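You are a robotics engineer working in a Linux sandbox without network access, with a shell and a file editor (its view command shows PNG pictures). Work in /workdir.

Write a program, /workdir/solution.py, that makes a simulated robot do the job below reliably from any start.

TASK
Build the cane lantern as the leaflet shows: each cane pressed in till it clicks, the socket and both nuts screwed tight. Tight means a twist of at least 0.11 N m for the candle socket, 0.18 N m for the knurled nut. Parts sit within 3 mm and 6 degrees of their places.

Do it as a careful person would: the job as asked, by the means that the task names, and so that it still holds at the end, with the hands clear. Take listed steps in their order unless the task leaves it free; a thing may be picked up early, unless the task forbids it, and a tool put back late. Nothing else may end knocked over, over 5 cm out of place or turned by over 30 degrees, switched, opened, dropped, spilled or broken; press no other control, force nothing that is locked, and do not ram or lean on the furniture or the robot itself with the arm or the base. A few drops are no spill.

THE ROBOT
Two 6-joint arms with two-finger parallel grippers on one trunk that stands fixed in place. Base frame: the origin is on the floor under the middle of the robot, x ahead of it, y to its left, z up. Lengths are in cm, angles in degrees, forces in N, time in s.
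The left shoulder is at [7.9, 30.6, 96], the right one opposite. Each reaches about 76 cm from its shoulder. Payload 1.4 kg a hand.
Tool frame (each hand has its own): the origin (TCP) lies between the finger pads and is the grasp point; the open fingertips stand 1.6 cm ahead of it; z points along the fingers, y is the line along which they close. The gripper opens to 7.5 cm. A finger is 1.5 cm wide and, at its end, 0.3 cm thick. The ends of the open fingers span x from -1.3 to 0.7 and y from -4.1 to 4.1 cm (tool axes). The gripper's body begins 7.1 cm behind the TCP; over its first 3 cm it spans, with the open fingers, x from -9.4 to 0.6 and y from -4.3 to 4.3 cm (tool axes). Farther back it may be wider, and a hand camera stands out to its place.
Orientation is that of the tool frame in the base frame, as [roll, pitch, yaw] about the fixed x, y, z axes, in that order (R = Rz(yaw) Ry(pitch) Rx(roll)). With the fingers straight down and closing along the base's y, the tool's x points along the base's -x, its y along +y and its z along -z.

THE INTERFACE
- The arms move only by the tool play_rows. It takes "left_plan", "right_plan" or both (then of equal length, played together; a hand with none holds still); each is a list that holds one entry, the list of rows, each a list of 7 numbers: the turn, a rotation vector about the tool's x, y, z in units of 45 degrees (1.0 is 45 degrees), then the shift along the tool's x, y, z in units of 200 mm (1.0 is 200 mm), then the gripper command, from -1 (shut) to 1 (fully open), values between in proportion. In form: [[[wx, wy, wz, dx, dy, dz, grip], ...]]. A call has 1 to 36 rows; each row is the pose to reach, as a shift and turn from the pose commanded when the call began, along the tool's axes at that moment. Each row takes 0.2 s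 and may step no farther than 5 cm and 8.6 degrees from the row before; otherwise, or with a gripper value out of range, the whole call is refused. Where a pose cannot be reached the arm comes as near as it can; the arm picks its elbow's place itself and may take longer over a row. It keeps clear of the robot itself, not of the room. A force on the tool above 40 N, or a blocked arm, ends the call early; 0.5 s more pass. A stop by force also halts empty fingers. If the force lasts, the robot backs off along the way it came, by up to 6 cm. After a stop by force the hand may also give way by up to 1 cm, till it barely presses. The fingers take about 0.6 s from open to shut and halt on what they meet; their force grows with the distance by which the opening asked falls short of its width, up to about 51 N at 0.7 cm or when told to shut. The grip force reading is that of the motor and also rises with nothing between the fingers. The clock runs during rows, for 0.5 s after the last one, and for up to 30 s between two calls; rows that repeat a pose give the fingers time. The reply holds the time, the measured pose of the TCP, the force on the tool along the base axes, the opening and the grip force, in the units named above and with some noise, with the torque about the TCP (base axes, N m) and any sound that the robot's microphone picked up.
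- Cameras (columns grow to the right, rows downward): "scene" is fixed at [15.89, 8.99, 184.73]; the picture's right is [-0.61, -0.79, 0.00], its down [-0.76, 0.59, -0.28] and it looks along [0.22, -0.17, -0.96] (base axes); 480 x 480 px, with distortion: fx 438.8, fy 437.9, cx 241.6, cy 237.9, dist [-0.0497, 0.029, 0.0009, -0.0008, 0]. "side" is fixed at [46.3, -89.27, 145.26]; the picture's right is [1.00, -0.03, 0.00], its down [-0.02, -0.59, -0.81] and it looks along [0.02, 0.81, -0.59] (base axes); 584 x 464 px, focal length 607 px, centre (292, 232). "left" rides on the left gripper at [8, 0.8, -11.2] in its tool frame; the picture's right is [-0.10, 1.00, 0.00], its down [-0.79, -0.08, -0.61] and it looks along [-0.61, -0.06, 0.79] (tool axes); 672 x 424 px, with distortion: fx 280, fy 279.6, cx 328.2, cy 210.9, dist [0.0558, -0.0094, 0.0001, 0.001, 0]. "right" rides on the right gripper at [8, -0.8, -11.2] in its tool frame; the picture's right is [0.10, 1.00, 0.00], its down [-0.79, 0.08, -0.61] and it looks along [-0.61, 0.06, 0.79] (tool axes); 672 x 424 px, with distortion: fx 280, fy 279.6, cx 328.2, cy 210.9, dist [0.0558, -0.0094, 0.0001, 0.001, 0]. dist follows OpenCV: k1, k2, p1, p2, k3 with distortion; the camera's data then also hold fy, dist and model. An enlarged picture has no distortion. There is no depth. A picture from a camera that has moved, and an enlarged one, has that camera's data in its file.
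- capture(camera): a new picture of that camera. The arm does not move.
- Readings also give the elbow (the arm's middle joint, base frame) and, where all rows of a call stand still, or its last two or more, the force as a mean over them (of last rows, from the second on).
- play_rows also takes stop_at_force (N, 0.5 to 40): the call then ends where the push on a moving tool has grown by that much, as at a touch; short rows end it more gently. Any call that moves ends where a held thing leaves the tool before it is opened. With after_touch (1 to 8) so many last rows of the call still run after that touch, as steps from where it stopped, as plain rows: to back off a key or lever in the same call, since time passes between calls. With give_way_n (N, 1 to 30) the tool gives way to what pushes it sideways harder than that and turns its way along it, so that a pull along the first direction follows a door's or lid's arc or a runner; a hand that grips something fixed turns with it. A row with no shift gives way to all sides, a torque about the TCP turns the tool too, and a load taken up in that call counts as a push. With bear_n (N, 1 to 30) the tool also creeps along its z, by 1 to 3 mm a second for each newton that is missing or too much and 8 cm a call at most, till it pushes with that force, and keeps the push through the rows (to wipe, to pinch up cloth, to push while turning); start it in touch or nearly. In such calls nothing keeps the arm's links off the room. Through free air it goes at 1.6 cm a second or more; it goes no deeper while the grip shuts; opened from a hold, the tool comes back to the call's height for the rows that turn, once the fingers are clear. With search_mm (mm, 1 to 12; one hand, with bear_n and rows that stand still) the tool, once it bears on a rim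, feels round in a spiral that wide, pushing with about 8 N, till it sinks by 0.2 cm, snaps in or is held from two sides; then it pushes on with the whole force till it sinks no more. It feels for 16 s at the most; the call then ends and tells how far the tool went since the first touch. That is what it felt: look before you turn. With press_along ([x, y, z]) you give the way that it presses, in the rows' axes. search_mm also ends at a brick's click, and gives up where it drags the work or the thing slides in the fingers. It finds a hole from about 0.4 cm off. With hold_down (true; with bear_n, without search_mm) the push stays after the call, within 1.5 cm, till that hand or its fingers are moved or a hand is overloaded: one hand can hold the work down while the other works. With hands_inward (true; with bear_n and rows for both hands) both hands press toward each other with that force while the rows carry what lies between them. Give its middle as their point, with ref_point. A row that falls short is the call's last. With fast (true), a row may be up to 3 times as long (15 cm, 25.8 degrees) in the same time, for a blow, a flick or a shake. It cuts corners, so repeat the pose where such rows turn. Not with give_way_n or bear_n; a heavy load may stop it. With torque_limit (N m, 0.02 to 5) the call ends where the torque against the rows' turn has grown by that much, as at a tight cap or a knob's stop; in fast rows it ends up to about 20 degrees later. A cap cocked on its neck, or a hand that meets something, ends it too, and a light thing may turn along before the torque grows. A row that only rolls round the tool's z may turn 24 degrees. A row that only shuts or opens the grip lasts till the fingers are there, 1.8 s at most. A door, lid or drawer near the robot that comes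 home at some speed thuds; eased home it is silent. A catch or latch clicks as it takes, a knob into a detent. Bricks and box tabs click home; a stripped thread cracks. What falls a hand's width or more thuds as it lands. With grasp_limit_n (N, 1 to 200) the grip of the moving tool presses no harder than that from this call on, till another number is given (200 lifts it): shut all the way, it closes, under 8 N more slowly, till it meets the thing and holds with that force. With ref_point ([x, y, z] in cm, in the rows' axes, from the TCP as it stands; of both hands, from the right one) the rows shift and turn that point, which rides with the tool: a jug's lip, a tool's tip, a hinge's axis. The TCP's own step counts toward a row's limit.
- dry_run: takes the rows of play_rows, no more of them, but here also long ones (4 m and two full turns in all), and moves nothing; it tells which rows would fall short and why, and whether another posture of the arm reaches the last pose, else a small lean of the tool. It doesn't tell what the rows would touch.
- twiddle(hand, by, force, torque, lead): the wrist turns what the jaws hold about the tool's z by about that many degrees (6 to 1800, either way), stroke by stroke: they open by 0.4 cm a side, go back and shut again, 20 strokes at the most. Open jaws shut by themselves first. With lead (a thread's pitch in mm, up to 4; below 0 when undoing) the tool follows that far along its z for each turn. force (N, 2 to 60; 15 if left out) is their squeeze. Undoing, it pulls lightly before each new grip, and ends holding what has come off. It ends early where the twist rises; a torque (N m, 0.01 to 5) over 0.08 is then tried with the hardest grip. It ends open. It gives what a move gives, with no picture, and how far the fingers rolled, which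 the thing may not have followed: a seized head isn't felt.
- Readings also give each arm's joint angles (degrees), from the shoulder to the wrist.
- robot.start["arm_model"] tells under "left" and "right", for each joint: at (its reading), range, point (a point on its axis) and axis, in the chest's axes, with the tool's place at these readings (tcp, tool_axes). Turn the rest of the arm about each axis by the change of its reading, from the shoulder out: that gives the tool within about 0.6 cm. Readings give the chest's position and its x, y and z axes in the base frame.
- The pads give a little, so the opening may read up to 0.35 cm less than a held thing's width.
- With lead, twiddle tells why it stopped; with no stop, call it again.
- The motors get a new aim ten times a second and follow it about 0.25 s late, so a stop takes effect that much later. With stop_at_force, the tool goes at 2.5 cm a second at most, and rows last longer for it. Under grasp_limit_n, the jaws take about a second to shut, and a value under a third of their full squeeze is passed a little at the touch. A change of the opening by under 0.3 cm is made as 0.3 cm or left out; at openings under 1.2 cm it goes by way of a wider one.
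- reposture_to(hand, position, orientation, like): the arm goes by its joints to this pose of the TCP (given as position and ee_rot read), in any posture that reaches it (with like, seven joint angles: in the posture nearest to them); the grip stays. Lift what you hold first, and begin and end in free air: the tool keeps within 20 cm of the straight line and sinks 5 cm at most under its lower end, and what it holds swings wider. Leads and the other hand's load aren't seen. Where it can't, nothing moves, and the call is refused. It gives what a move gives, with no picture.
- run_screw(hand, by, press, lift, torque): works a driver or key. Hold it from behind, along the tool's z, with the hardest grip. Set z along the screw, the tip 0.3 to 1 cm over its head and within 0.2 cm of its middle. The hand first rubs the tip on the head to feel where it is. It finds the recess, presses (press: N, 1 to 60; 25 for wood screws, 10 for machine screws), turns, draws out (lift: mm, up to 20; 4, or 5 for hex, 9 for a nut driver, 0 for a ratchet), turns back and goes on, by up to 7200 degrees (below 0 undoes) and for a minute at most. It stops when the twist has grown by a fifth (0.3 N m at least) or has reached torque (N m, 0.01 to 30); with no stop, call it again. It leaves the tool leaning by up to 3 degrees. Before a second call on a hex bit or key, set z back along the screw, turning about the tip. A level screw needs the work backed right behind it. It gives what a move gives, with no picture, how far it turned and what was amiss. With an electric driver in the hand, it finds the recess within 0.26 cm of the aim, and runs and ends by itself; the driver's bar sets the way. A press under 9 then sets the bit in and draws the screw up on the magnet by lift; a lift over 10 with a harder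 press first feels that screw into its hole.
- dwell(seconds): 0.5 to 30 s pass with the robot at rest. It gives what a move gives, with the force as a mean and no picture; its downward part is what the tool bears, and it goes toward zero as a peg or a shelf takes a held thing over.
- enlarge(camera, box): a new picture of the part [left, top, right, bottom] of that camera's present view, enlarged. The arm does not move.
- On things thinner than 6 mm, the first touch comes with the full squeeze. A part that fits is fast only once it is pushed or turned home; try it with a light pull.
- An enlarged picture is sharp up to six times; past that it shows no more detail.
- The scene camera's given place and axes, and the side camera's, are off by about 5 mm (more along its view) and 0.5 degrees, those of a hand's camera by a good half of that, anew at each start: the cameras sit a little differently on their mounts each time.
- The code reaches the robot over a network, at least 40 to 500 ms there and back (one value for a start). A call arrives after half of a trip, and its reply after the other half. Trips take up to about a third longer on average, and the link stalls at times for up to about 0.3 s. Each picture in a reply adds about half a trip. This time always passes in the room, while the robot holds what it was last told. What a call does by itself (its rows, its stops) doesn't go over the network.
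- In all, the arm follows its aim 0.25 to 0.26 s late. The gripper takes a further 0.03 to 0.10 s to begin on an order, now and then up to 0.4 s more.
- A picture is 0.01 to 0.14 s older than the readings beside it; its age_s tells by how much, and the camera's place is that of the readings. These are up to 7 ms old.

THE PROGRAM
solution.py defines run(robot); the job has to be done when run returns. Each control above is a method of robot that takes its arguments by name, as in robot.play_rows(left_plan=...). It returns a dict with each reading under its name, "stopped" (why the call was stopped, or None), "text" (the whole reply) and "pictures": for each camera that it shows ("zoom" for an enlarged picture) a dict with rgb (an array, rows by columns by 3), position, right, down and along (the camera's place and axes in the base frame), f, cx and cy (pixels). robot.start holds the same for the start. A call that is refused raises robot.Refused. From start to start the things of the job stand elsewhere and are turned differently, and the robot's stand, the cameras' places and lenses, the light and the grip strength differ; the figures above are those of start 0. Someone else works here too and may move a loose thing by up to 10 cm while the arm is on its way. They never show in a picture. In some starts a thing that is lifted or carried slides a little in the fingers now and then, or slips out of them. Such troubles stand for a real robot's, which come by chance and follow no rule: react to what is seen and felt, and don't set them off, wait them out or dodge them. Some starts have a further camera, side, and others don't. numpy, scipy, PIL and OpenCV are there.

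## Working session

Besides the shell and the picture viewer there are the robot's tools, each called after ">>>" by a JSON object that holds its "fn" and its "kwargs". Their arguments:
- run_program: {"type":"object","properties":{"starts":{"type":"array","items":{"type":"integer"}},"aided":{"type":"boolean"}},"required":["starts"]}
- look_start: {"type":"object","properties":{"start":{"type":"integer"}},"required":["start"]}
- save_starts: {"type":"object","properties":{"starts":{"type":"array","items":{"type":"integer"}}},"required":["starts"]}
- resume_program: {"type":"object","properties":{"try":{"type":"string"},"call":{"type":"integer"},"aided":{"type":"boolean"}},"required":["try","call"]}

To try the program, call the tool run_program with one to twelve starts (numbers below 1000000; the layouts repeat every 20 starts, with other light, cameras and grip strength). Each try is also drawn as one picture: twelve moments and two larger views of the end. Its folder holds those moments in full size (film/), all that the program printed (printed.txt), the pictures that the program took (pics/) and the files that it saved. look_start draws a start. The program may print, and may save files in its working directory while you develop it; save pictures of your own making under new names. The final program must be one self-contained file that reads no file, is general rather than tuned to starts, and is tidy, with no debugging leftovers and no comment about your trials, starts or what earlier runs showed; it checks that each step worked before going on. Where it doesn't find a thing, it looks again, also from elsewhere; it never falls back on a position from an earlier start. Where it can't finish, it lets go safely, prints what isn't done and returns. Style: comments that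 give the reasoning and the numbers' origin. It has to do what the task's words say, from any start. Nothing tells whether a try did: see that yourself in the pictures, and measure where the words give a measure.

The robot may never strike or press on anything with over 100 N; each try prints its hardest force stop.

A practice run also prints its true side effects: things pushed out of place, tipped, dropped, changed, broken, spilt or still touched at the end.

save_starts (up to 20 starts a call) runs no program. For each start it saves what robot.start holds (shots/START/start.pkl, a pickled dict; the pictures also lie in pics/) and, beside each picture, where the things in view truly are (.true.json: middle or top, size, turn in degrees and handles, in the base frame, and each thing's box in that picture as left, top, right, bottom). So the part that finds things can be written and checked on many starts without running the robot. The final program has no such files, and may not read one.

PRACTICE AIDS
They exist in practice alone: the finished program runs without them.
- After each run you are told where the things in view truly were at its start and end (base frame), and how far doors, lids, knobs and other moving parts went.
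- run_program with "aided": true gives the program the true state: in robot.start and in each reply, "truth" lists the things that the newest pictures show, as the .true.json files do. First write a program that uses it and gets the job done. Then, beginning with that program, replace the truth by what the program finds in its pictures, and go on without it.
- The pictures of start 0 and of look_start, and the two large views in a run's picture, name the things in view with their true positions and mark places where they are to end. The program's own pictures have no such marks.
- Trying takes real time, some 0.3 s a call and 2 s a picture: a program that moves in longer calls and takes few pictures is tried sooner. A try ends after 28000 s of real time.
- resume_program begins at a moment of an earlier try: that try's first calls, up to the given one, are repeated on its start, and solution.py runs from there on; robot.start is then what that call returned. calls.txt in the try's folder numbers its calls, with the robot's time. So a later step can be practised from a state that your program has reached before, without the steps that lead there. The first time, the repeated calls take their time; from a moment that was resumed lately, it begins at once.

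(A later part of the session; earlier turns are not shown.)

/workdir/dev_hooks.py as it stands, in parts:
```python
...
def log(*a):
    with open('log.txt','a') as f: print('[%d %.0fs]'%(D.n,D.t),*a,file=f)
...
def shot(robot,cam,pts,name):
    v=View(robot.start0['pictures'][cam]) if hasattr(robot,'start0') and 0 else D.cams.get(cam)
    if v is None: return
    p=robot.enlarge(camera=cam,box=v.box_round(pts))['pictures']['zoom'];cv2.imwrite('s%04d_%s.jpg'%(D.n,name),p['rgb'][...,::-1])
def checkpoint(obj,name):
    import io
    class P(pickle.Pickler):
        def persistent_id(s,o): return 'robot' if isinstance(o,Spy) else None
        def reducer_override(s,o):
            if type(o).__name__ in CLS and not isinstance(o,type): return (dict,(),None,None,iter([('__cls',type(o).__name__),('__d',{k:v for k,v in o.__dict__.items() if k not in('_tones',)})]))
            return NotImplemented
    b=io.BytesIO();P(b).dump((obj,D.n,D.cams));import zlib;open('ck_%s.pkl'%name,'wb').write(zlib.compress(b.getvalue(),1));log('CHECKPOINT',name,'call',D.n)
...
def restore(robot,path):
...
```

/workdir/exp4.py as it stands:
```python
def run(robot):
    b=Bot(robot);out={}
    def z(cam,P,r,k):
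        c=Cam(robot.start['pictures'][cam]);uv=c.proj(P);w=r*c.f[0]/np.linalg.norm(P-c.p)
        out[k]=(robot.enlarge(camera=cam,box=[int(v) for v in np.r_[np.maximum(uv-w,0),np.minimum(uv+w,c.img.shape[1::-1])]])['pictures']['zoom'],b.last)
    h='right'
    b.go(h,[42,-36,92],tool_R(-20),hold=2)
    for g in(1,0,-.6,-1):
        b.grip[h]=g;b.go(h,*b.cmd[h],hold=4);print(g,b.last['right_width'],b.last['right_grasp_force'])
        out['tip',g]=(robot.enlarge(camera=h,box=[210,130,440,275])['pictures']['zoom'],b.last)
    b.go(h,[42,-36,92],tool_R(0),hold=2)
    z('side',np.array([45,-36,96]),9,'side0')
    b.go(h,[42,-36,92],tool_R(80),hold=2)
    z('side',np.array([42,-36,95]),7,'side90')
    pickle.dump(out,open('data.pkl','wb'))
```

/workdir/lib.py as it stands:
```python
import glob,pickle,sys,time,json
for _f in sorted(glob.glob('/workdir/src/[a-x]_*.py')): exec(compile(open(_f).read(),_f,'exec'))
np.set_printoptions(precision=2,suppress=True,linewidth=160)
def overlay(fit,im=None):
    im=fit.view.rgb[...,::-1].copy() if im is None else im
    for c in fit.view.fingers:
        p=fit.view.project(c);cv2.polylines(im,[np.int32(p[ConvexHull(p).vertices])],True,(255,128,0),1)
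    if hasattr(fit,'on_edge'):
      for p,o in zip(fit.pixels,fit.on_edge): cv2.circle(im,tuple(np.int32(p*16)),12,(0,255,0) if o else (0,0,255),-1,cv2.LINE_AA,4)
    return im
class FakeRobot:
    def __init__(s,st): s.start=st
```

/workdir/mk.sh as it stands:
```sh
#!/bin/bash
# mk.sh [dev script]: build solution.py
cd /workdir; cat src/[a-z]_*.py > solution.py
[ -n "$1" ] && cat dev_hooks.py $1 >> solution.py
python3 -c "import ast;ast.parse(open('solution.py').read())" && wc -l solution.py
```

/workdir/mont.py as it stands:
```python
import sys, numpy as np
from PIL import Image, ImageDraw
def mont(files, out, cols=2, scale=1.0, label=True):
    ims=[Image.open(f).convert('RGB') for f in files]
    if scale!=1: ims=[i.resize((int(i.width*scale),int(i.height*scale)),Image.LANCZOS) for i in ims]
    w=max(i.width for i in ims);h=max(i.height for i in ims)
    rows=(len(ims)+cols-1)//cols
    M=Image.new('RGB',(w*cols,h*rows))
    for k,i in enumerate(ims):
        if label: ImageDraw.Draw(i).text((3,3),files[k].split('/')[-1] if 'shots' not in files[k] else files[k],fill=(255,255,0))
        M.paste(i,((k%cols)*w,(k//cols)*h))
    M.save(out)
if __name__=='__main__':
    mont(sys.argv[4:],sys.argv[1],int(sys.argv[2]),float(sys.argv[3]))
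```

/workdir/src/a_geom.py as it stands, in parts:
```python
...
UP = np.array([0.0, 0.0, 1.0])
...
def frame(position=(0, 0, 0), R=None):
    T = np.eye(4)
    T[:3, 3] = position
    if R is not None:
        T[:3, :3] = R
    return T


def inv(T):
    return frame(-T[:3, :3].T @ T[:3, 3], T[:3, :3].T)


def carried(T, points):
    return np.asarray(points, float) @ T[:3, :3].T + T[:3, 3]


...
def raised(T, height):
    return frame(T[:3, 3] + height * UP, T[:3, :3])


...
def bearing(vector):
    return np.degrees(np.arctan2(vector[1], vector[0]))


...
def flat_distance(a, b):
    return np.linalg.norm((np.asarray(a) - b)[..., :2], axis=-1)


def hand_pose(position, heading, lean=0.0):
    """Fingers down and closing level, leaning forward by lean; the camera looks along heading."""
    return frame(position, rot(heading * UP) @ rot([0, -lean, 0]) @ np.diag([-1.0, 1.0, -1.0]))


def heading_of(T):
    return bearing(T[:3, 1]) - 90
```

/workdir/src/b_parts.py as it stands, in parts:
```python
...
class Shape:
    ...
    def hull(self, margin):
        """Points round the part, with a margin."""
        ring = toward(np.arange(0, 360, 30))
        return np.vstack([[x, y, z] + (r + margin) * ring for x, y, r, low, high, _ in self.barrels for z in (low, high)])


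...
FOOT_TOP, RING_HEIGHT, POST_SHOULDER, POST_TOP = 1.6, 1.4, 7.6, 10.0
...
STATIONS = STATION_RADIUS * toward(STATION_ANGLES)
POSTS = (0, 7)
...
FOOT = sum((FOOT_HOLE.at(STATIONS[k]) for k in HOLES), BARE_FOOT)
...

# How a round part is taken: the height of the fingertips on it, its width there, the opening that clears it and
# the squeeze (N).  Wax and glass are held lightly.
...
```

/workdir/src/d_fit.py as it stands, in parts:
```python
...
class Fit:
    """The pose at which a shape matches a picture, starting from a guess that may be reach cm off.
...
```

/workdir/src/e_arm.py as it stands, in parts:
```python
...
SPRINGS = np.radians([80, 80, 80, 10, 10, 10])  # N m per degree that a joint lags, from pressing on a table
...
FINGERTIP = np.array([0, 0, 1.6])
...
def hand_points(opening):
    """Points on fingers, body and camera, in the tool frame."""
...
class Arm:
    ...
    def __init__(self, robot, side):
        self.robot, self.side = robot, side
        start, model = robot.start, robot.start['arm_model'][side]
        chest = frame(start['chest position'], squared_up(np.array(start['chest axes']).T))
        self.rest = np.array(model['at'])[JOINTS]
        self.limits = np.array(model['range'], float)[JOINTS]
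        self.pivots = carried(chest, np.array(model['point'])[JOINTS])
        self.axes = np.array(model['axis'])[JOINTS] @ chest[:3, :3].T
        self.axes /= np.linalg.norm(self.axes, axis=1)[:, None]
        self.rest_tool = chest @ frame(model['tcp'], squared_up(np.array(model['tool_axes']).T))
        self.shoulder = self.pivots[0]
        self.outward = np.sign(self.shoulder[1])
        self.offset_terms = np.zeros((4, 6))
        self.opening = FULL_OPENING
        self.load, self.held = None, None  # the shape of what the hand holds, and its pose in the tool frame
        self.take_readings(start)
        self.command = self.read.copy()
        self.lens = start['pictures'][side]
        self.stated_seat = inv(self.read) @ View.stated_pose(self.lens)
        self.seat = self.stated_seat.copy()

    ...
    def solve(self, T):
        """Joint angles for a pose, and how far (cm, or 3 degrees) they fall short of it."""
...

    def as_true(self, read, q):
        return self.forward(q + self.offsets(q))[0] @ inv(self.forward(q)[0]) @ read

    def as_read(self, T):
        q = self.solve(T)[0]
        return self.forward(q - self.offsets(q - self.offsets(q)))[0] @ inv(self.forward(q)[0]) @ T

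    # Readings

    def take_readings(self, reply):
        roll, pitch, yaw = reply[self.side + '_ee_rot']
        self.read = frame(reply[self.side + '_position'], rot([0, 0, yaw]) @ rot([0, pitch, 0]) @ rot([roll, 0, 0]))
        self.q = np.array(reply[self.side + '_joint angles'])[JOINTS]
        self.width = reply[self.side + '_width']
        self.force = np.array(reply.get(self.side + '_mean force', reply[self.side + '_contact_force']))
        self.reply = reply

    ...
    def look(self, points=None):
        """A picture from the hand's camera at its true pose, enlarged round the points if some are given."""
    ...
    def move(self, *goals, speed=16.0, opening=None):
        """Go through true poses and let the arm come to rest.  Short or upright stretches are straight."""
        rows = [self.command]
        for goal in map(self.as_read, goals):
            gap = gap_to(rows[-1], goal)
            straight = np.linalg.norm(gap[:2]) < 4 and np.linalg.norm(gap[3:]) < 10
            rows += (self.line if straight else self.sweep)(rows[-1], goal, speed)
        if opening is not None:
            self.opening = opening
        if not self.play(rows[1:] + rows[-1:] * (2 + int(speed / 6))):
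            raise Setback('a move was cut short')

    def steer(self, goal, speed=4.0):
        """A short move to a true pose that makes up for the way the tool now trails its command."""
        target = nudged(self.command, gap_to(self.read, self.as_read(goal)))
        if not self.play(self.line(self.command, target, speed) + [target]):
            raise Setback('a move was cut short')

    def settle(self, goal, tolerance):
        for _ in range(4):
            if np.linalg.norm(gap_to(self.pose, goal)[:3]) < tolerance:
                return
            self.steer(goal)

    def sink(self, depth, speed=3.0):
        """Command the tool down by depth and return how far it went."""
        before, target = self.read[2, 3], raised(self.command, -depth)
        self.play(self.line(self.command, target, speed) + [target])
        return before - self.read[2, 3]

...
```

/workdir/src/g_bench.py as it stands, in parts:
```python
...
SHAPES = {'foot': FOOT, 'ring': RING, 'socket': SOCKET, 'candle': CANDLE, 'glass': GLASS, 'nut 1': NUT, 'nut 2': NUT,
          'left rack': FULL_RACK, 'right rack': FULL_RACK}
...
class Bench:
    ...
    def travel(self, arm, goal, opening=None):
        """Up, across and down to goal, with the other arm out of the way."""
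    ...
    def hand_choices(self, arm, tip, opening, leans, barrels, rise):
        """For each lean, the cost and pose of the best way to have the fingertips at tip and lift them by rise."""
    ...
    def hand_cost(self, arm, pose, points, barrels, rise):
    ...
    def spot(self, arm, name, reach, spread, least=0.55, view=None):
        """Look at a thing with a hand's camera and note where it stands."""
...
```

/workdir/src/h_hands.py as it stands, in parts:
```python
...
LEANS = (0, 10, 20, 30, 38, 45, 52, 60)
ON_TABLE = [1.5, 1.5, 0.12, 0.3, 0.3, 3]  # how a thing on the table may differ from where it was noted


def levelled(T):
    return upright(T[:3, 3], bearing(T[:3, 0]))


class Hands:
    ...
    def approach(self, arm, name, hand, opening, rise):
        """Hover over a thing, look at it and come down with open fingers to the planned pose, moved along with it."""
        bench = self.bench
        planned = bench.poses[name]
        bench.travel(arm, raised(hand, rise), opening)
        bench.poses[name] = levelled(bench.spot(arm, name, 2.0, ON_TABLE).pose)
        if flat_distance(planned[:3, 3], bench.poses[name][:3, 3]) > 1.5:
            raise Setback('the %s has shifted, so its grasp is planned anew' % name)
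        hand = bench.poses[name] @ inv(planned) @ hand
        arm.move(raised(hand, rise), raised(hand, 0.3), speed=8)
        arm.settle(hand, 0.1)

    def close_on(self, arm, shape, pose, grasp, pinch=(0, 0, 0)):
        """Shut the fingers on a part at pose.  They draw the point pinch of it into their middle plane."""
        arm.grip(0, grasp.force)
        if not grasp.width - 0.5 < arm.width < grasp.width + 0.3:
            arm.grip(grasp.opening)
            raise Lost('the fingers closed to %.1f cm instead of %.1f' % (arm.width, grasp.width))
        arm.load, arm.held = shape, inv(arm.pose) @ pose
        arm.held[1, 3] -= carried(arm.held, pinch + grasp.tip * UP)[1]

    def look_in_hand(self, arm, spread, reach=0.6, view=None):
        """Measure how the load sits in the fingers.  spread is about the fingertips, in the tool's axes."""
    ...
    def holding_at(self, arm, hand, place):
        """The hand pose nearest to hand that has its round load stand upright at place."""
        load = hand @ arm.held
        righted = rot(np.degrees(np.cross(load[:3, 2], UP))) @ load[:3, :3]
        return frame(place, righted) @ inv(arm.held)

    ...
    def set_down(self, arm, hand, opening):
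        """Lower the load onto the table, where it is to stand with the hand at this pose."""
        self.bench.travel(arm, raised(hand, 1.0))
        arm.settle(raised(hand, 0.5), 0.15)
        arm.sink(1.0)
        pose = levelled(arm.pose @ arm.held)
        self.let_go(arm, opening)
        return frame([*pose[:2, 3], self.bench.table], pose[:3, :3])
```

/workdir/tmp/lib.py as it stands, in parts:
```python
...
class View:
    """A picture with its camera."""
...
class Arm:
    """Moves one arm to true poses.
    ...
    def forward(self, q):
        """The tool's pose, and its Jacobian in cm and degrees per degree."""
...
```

```bash
cd /workdir && cat > t14.py <<'E'
from lib import *
P=pickle.load(open('runs/012_start0/plays.pkl','rb'));a=Arm(FakeRobot(pickle.load(open('shots/0/start.pkl','rb'))),'right')
for p in P:
    if 68<=p[1]<=85 and p[0]=='right': print(p[1],'cmd',a.forward(p[3][-1])[0][:3,3],'read',a.forward(p[4])[0][:3,3],'dq',p[4]-p[3][-1],p[6])
E
python3 t14.py
```

```text
68 cmd [ 51.36 -21.16  87.99] read [ 51.18 -21.09  88.28] dq [ 0.1  -0.82  0.74 -0.19 -0.06  0.1 ] {}
70 cmd [ 51.3  -21.23  81.13] read [ 51.41 -21.03  81.62] dq [ 0.18 -0.4  -0.44  0.48 -0.07  0.14] {}
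71 cmd [ 51.19 -21.44  80.35] read [ 51.23 -21.34  80.61] dq [ 0.03 -0.17 -0.33  0.41 -0.18  0.12] {}
72 cmd [ 51.25 -21.33  80.57] read [ 51.35 -21.25  80.65] dq [ 0.05  0.02 -0.22  0.03 -0.02  0.19] {}
73 cmd [ 51.2  -21.32  80.75] read [ 51.13 -21.31  80.63] dq [-0.06  0.24 -0.15  0.22 -0.17  0.2 ] {}
74 cmd [ 51.37 -21.24  80.96] read [ 51.24 -21.25  80.74] dq [-0.07  0.32 -0.08  0.21 -0.23  0.04] {}
75 cmd [ 51.37 -21.24  80.96] read [ 51.22 -21.18  80.71] dq [-0.01  0.34 -0.06  0.18 -0.34 -0.01] {'grasp_limit_n': 200}
76 cmd [ 51.22 -21.18  86.71] read [ 50.41 -21.63  84.87] dq [ 0.02  1.76  1.14 -0.04  1.02  0.01] {}
78 cmd [ 43.96 -15.9   86.69] read [ 43.43 -16.64  85.4 ] dq [-0.06  1.7   0.38  0.59  1.45 -0.55] {}
79 cmd [ 43.95 -15.9   81.68] read [ 43.34 -16.48  81.1 ] dq [ 0.05  0.51  0.62  0.6   1.14 -0.32] {}
80 cmd [ 44.56 -15.32  81.77] read [ 43.84 -16.09  81.01] dq [ 0.06  0.67  0.7   0.77  1.66 -0.27] {}
81 cmd [ 44.66 -15.14  81.94] read [ 43.84 -15.98  81.04] dq [ 0.    0.78  0.84  0.8   1.64 -0.27] {}
82 cmd [ 44.77 -15.06  82.09] read [ 43.91 -15.92  81.11] dq [-0.02  0.92  0.78  0.92  1.62 -0.21] {}
83 cmd [ 44.77 -15.06  81.09] read [ 43.92 -15.9   80.76] dq [ 0.02  0.45 -0.12  2.48  1.66 -0.18] {}
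84 cmd [ 44.77 -15.06  81.09] read [ 44.57 -15.28  80.86] dq [ 0.06  0.46 -0.27  0.76  0.59 -0.07] {}
85 cmd [ 44.59 -15.27  87.21] read [ 44.52 -15.26  86.78] dq [ 0.03  0.43  0.32 -0.43 -0.05  0.02] {}
```

```bash
cd /workdir && python3 - <<'E'
s=open('src/e_arm.py').read()
i=s.index("    def settle(self");j=s.index("    def sink(")
s=s[:i]+'''    def descend(self, goal, heights=(1.2, 0.4, 0.0)):
        """Come down in stages.  The joints' friction stays the same while they keep moving, so each stage can
        make up for what the last one missed."""
        for height in heights:
            self.steer(raised(goal, height))

'''+s[j:]
s=s.replace('''    # Readings
''','''    def sprung(self, command, force, point):
        """The command that, with the tool held at the given one, exerts force (N) at a point of the tool frame."""
        q = self.solve(command)[0]
        now, jacobian = self.forward(q)
        moment = np.cross(now[:3, :3] @ point, force)
        torques = (np.degrees(jacobian[:3]).T @ force + jacobian[3:].T @ moment) / 100
        return self.forward(q + torques / SPRINGS)[0] @ inv(now) @ command

    def command_for(self, goal):
        command = self.as_read(goal)
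        return command if self.load is None else self.sprung(command, self.weight * UP, self.held[:3, 3])

    # Readings
''').replace("for goal in map(self.as_read, goals):","for goal in map(self.command_for, goals):")
s=s.replace("        self.load, self.held = None, None  # the shape of what the hand holds, and its pose in the tool frame\n",
"        self.load, self.held, self.weight = None, None, 0.0  # what the hand holds: shape, pose in the tool frame, N\n")
open('src/e_arm.py','w').write(s)
s=open('src/b_parts.py').read()
i=s.index("# How a round part is taken")
s=s[:i]+'''# How a part is taken: the height of the fingertips on it, its width there, the opening that clears it, the squeeze
# and its weight (N).  The foot is carried by a post and the ring by its wall; wax and glass are held lightly.
Grasp = namedtuple('Grasp', 'tip width opening force weight pinches', defaults=[np.zeros((1, 3))])
GRASPS = {'foot': Grasp(5.4, 1.3, 3.2, 200, 4.0, STATIONS[list(POSTS)]), 'ring': Grasp(0.2, 3.2, 5.0, 200, 1.0, STATIONS),
          'socket': Grasp(1.3, 2.8, 4.6, 30, 0.8), 'candle': Grasp(2.2, 2.2, 4.0, 15, 0.1),
          'glass': Grasp(5.4, 5.6, 7.5, 15, 0.8), 'nut': Grasp(0.2, 2.6, 4.4, 30, 0.5), 'cane': Grasp(6.5, 0.9, 2.4, 200, 0.0)}


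def grasp_of(name):
    return GRASPS[name.split()[0]]
'''
open('src/b_parts.py','w').write(s)
s=open('src/h_hands.py').read()
s=s.replace('''        arm.move(raised(hand, rise), raised(hand, 0.3), speed=8)
        arm.settle(hand, 0.1)
''','''        arm.move(raised(hand, rise), raised(hand, 1.5), speed=8)
        arm.descend(hand, (0.5, 0.0))
''').replace("arm.load, arm.held = shape, inv(arm.pose) @ pose","arm.load, arm.held, arm.weight = shape, inv(arm.pose) @ pose, grasp.weight")
s=s.replace('''        self.bench.travel(arm, raised(hand, 1.0))
        arm.settle(raised(hand, 0.5), 0.15)
        arm.sink(1.0)
''','''        self.bench.travel(arm, raised(hand, 1.5))
        arm.descend(hand, (0.5,))
        arm.weight = 0.0
        arm.move(raised(hand, -0.4), speed=3)
''')
s+='''    # Round parts

    def choices(self, arm, name, place, leans, without=()):
        """The best hand poses, by lean, for a round part that stands at place."""
        grasp, shape = grasp_of(name), self.bench.shapes[name]
        barrels = self.bench.barrels([name, *without], near=place)
        return self.bench.hand_choices(arm, place + grasp.tip * UP, grasp.opening, leans, barrels, shape.height - grasp.tip + 2)

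    def plan(self, name, start, end, arms, leans):
        """The cheapest (cost, arm, pose to take, pose to put) that brings a round part from start to end, or None.

        The part must stay upright, so the lean is the same at both ends; the headings are free.
        """
        plans = []
        for arm in arms:
            takes = self.choices(arm, name, start, leans)
            puts = self.choices(arm, name, end, list(takes))
            plans += [(takes[lean][0] + puts[lean][0] + abs(lean - 10) / 25, arm, takes[lean][1], puts[lean][1]) for lean in puts]
        return min(plans, key=lambda plan: plan[0], default=None)

    def take(self, arm, name, hand):
        bench, grasp, shape = self.bench, grasp_of(name), self.bench.shapes[name]
        rise = shape.height - grasp.tip + 2
        self.approach(arm, name, hand, grasp.opening, rise)
        pose = bench.poses[name]
        pinch = min(grasp.pinches, key=lambda point: flat_distance(carried(pose, point), carried(hand, FINGERTIP)))
        self.close_on(arm, shape, pose, grasp, pinch)
        del bench.poses[name]
        arm.move(raised(arm.pose, 2.5), speed=5)
        self.look_in_hand(arm, IN_HAND)

    def shift(self, name, plan):
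        """Carry a round part to another place on the table."""
        _, arm, take, put = plan
        self.take(arm, name, take)
        place = np.r_[carried(put, FINGERTIP)[:2], self.bench.table]
        self.bench.poses[name] = self.set_down(arm, self.holding_at(arm, put, place), grasp_of(name).opening)

'''
s=s.replace("where it was noted\n","where it was noted\nIN_HAND = [0.2, 0.08, 0.15, 0.7, 2, 1]  # and a held one, which the pads leave free mainly in x and about y\n")
open('src/h_hands.py','w').write(s)
E
cat > x4.py <<'E'
def reply(a): return {k.replace(a.side+'_',''):v for k,v in a.reply.items() if k in[a.side+'_'+x for x in('position','ee_rot','moment','contact_force','width','grasp_force')]}
@dev_run
def run(robot):
    h=restore(robot,'/workdir/runs/012_start0/ck_moved.pkl');b=h.bench;a=h.arms[0]
    h.shift('socket',h.plan('socket',b.poses['socket'][:3,3],np.array([46,-29,b.table]),[a],LEANS))
    stud=b.poses['foot'][:3,3]+FOOT_TOP*UP
    _,_,take,put=h.plan('socket',b.poses['socket'][:3,3],stud+.7*UP,[a],[0]);log('take',heading_of(take),'put',heading_of(put))
    h.take(a,'socket',take);log('held',a.held[:3,3],a.width)
    b.travel(a,raised(put,2.5))
    v=a.look(carried(b.poses['foot'],FOOT.hull(.5)))
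    b.poses['socket']=a.pose@a.held;b.poses['foot']=levelled(b.spot(a,'foot',1.5,ON_TABLE,view=v).pose);del b.poses['socket']
    stud=b.poses['foot'][:3,3]+FOOT_TOP*UP
    goal=h.holding_at(a,put,stud)
    for z in(2.2,1.6,1.2,.9,.6,.3):
        a.steer(raised(goal,z));log('z',z,(a.pose@a.held)[:3,3]-stud,a.lag,a.force)
    shot(robot,'side',stud+np.array([[-7,-7,-2],[7,7,9]]),'on');checkpoint(h,'onstud')
    for i in range(4):
        a.take_readings(robot.twiddle(hand='right',by=200,force=15,lead=1.25,torque=.2));log(a.reply['text'][:420].replace('\n',' | '),'\n',(a.pose@a.held)[:3,3]-stud)
        shot(robot,'side',stud+np.array([[-7,-7,-2],[7,7,9]]),'tw')
E
./mk.sh x4.py
```

```text
1242 solution.py
```

>>> {"fn": "resume_program", "kwargs": {"try": "012_start0", "call": 86}}

```text
start 0: the program ran to its end; ended at 170 s after 3 calls; force stops 0; side effects: none; picture: runs/013_start0/film.png
truly, at the start (base frame, cm): lantern foot middle [51.2, -14.7, 79.0], turned 93.0 degrees; short candle middle [34.9, -6.6, 75.9], turned 107.0 degrees; lantern glass middle [35.3, -20.3, 77.8], turned 59.0 degrees; lantern ring middle [50.6, 6.3, 74.7], turned -74.0 degrees; candle socket middle [61.5, -27.8, 75.5], turned -55.0 degrees; lantern cane middle [39.5, 23.0, 78.7], turned -90.0 degrees; lantern cane middle [43.3, 23.0, 78.7], turned -90.0 degrees; lantern cane middle [47.1, 23.0, 78.7], turned -90.0 degrees; lantern cane middle [50.9, 23.0, 78.7], turned -90.0 degrees; lantern cane middle [54.7, 23.0, 78.7], turned -90.0 degrees; lantern cane middle [58.5, 23.0, 78.7], turned -90.0 degrees; lantern cane middle [39.5, -39.0, 78.7], turned -90.0 degrees; lantern cane middle [43.3, -39.0, 78.7], turned -90.0 degrees; lantern cane middle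 [47.1, -39.0, 78.7], turned -90.0 degrees; lantern cane middle [50.9, -39.0, 78.7], turned -90.0 degrees; lantern cane middle [54.7, -39.0, 78.7], turned -90.0 degrees
truly, at the end (base frame, cm): lantern foot middle [43.1, -9.7, 79.0], turned 99.0 degrees; short candle middle [34.5, -6.4, 75.9], turned 107.0 degrees; lantern glass middle [35.3, -20.3, 77.8], turned 59.0 degrees; lantern ring middle [50.6, 6.3, 74.7], turned -74.0 degrees; candle socket middle [61.5, -27.8, 75.5], turned -55.0 degrees; lantern cane middle [39.5, 23.0, 78.7], turned -90.0 degrees; lantern cane middle [43.3, 23.0, 78.7], turned -90.0 degrees; lantern cane middle [47.1, 23.0, 78.7], turned -90.0 degrees; lantern cane middle [50.9, 23.0, 78.7], turned -90.0 degrees; lantern cane middle [54.7, 23.0, 78.7], turned -90.0 degrees; lantern cane middle [58.5, 23.0, 78.7], turned -90.0 degrees; lantern cane middle [39.5, -39.0, 78.7], turned -90.0 degrees; lantern cane middle [43.3, -39.0, 78.7], turned -90.0 degrees; lantern cane middle [47.1, -39.0, 78.7], turned -90.0 degrees; lantern cane middle [50.9, -39.0, 78.7], turned -90.0 degrees; lantern cane middle [54.7, -39.0, 78.7], turned -90.0 degrees
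^^^^^^^^^^^
  File "solution.py", line 1150, in shift
    self.take(arm, name, take)
    ~~~~~~~~~^^^^^^^^^^^^^^^^^
  File "solution.py", line 1139, in take
    self.approach(arm, name, hand, grasp.opening, rise)
    ~~~~~~~~~~~~~^^^^^^^^^^^^^^^^^^^^^^^^^^^^^^^^^^^^^^
  File "solution.py", line 1070, in approach
    bench.poses[name] = levelled(bench.spot(arm, name, 2.0, ON_TABLE).pose)
                                 ~~~~~~~~~~^^^^^^^^^^^^^^^^^^^^^^^^^^
  File "solution.py", line 983, in spot
    raise Lost('the %s is not where it was' % name)
<run_path>.Lost: the socket is not where it was
```

```bash
cd /workdir && head -3 runs/013_start0/log.txt | cut -c1-200; ls runs/013_start0/; python3 mont.py tmp/m.png 1 0.8 runs/013_start0/f0*.jpg
```

```text
[89 169s]    fit f0089_1.jpg r2.4 sup 0.51 n 83 step [-0.32 -0.8  -0.32 -0.09  0.02  7.2 ]
[89 169s] Traceback (most recent call last):
  File "solution.py", line 1220, in run
calls.txt
f0089_1.jpg
film
film.png
log.txt
pics
plays.pkl
printed.txt
solution.py
```

View /workdir/tmp/m.png

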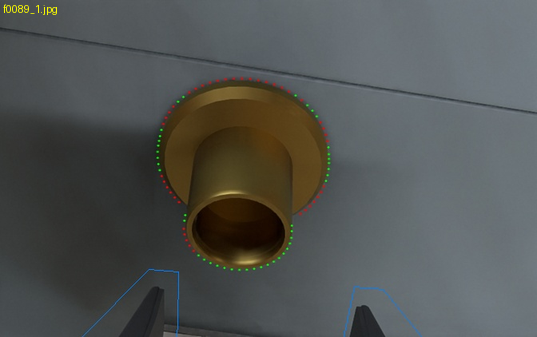

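```bash
cd /workdir && cat > x5.py <<'E'
@dev_run
def run(robot):
    h=restore(robot,'/workdir/runs/012_start0/ck_moved.pkl');b=h.bench;out=[]
    for a,names in zip(h.arms,(('socket','candle','glass','right rack'),('nut 1','nut 2','left rack'))):
      for n in names:
        P=b.poses[n][:3,3];S=b.shapes[n];sw=bearing(P-a.shoulder);k=0
        for roll,lean in((0,0),(60,10),(-60,10),(0,20),(30,30),(-30,38),(0,45),(20,52)):
            T=hand_pose(P+(S.height+2.5)*UP,sw+roll,lean)@frame(-FINGERTIP)
            if b.hand_cost(a,T,hand_points(7.5),b.barrels(),0)>2 or k>3: continue
            b.travel(a,T,7.5);v=a.look(carried(b.poses[n],S.hull(1.2)));k+=1
            out.append((n,b.poses[n],dict(rgb=v.rgb,f=v.f[0],fy=v.f[1],cx=v.centre[0],cy=v.centre[1]),v.pose,v.fingers))
    pickle.dump(out,open('parts.pkl','wb'));print(len(out))
E
./mk.sh x5.py
```

```text
1235 solution.py
```

>>> {"fn": "resume_program", "kwargs": {"try": "012_start0", "call": 86}}

```text
start 0: the program ran to its end; ended at 312 s after 70 calls; force stops 0; side effects: none; picture: runs/014_start0/film.png
truly, at the start (base frame, cm): lantern foot middle [51.2, -14.7, 79.0], turned 93.0 degrees; short candle middle [34.9, -6.6, 75.9], turned 107.0 degrees; lantern glass middle [35.3, -20.3, 77.8], turned 59.0 degrees; lantern ring middle [50.6, 6.3, 74.7], turned -74.0 degrees; candle socket middle [61.5, -27.8, 75.5], turned -55.0 degrees; lantern cane middle [39.5, 23.0, 78.7], turned -90.0 degrees; lantern cane middle [43.3, 23.0, 78.7], turned -90.0 degrees; lantern cane middle [47.1, 23.0, 78.7], turned -90.0 degrees; lantern cane middle [50.9, 23.0, 78.7], turned -90.0 degrees; lantern cane middle [54.7, 23.0, 78.7], turned -90.0 degrees; lantern cane middle [58.5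, 23.0, 78.7], turned -90.0 degrees; lantern cane middle [39.5, -39.0, 78.7], turned -90.0 degrees; lantern cane middle [43.3, -39.0, 78.7], turned -90.0 degrees; lantern cane middle [47.1, -39.0, 78.7], turned -90.0 degrees; lantern cane middle [50.9, -39.0, 78.7], turned -90.0 degrees; lantern cane middle [54.7, -39.0, 78.7], turned -90.0 degrees
truly, at the end (base frame, cm): lantern foot middle [43.1, -9.7, 79.0], turned 99.0 degrees; short candle middle [34.5, -6.4, 75.9], turned 107.0 degrees; lantern glass middle [35.3, -20.3, 77.8], turned 59.0 degrees; lantern ring middle [50.6, 6.3, 74.7], turned -74.0 degrees; candle socket middle [61.5, -27.8, 75.5], turned -55.0 degrees; lantern cane middle [39.5, 23.0, 78.7], turned -90.0 degrees; lantern cane middle [43.3, 23.0, 78.7], turned -90.0 degrees; lantern cane middle [47.1, 23.0, 78.7], turned -90.0 degrees; lantern cane middle [50.9, 23.0, 78.7], turned -90.0 degrees; lantern cane middle [54.7, 23.0, 78.7], turned -89.0 degrees; lantern cane middle [58.5, 23.0, 78.7], turned -90.0 degrees; lantern cane middle [39.5, -39.0, 78.7], turned -90.0 degrees; lantern cane middle [43.3, -39.0, 78.7], turned -90.0 degrees; lantern cane middle [47.1, -39.0, 78.7], turned -90.0 degrees; lantern cane middle [50.9, -39.0, 78.7], turned -90.0 degrees; lantern cane middle [54.7, -39.0, 78.7], turned -90.0 degrees
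23
```

```bash
cd /workdir && cat > t15.py <<'E'
from lib import *
ims=[];seen={}
for n,P,pic,pose,fing in pickle.load(open('runs/014_start0/parts.pkl','rb')):
    v=View(pic,pose);v.fingers=fing;f=Fit(v,SHAPES[n],P,[1.5,1.5,.12,.3,.3,2 if 'rack' in n else .01],2)
    print(n,'%.2f'%f.support,f.count,f.pose[:3,3]);seen[n]=seen.get(n,0)+1
    if seen[n]==1 or(seen[n]==3 and n in('glass','left rack')): ims.append(cv2.resize(overlay(f),None,fx=.65,fy=.65,interpolation=cv2.INTER_AREA))
ims+=[0*ims[0]]*3
cv2.imwrite('tmp/m.png',np.vstack([np.hstack(ims[i:i+3]) for i in(0,3,6)]))
E
python3 t15.py
```

```text
socket 0.78 85 [ 61.95 -28.62  73.6 ]
socket 0.80 89 [ 61.96 -28.73  73.54]
socket 0.85 92 [ 62.05 -28.75  73.56]
socket 0.87 95 [ 62.12 -28.79  73.45]
candle 0.84 67 [35.56 -6.53 74.09]
candle 0.91 57 [35.41 -6.42 74.07]
candle 0.66 67 [35.58 -6.6  74.11]
candle 0.75 67 [35.54 -6.43 74.09]
glass 0.91 160 [ 36.25 -20.62  73.75]
glass 0.83 160 [ 36.12 -20.43  73.74]
glass 0.96 160 [ 36.24 -20.85  73.79]
glass 0.79 160 [ 36.22 -20.55  73.77]
right rack 0.57 340 [ 49.12 -39.79  74.01]
right rack 0.81 394 [ 49.33 -39.66  73.85]
right rack 0.68 457 [ 49.24 -39.91  73.88]
right rack 0.51 214 [ 49.08 -39.7   73.94]
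nut 1 0.45 51 [70.5  17.44 73.85]
nut 2 0.31 51 [64.53 21.22 74.  ]
nut 2 0.39 51 [64.77 20.47 73.91]
left rack 0.59 311 [50.67 22.6  74.06]
left rack 0.59 391 [50.24 22.71 73.92]
left rack 0.69 467 [50.31 22.53 73.89]
left rack 0.54 241 [50.03 22.78 73.94]
```

View /workdir/tmp/m.png

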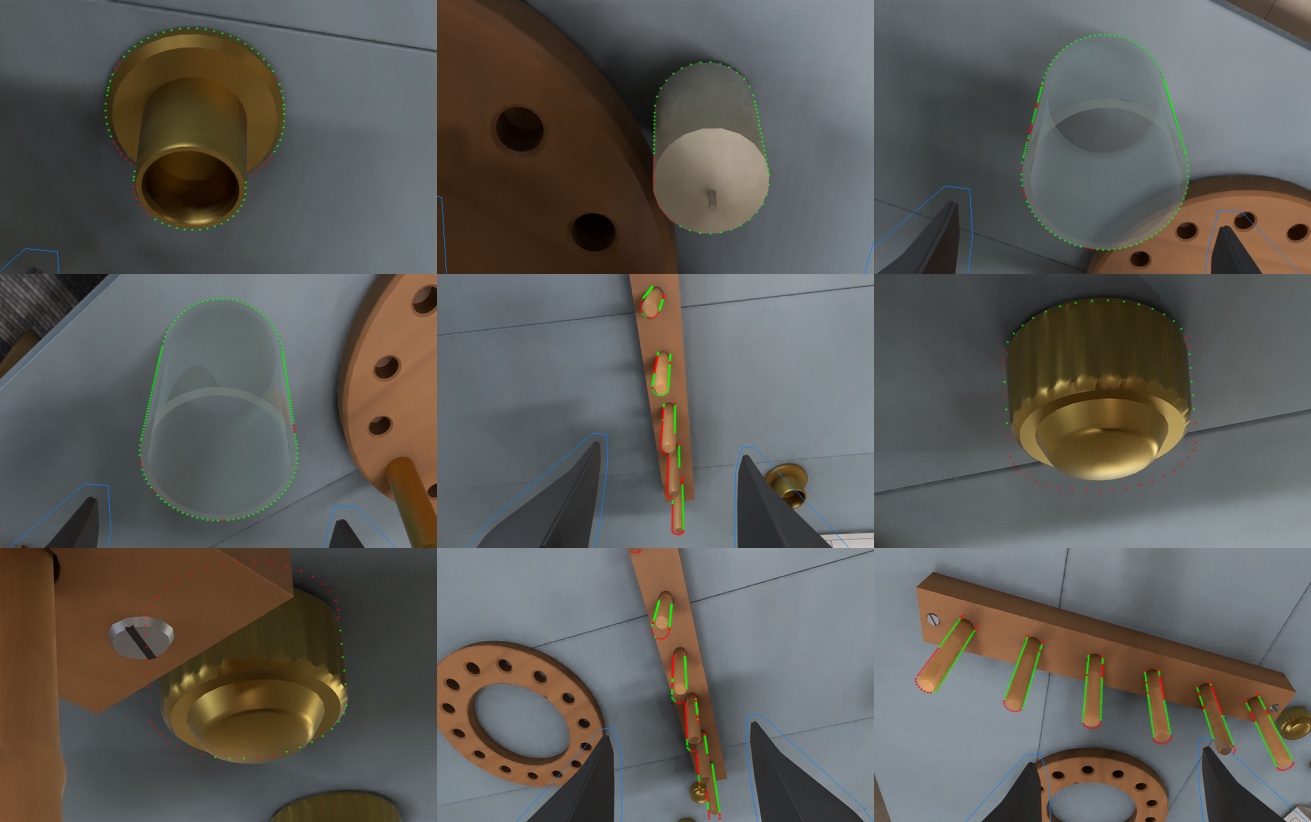

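```bash
cd /workdir; ls; wc -l src/*.py
```

```text
bot.py
cam.py
dev_hooks.py
dev_tiles.py
exp1.py
exp2.py
exp3.py
exp4.py
exp5.py
fit0.py
fit1.py
kin.py
lib.py
meas.py
mk.sh
mont.py
pics
runs
shots
solution.py
src
start0
t1.py
t10.py
t11.py
t12.py
t13.py
t14.py
t15.py
t2.py
t3.py
t4.py
t5.py
t6.py
t7.py
t8.py
t9.py
tmp
x1.py
x2.py
x3.py
x4.py
x5.py
  106 src/a_geom.py
   94 src/b_parts.py
   76 src/c_view.py
  138 src/d_fit.py
  241 src/e_arm.py
  142 src/f_survey.py
  249 src/g_bench.py
  107 src/h_hands.py
 1153 total
```

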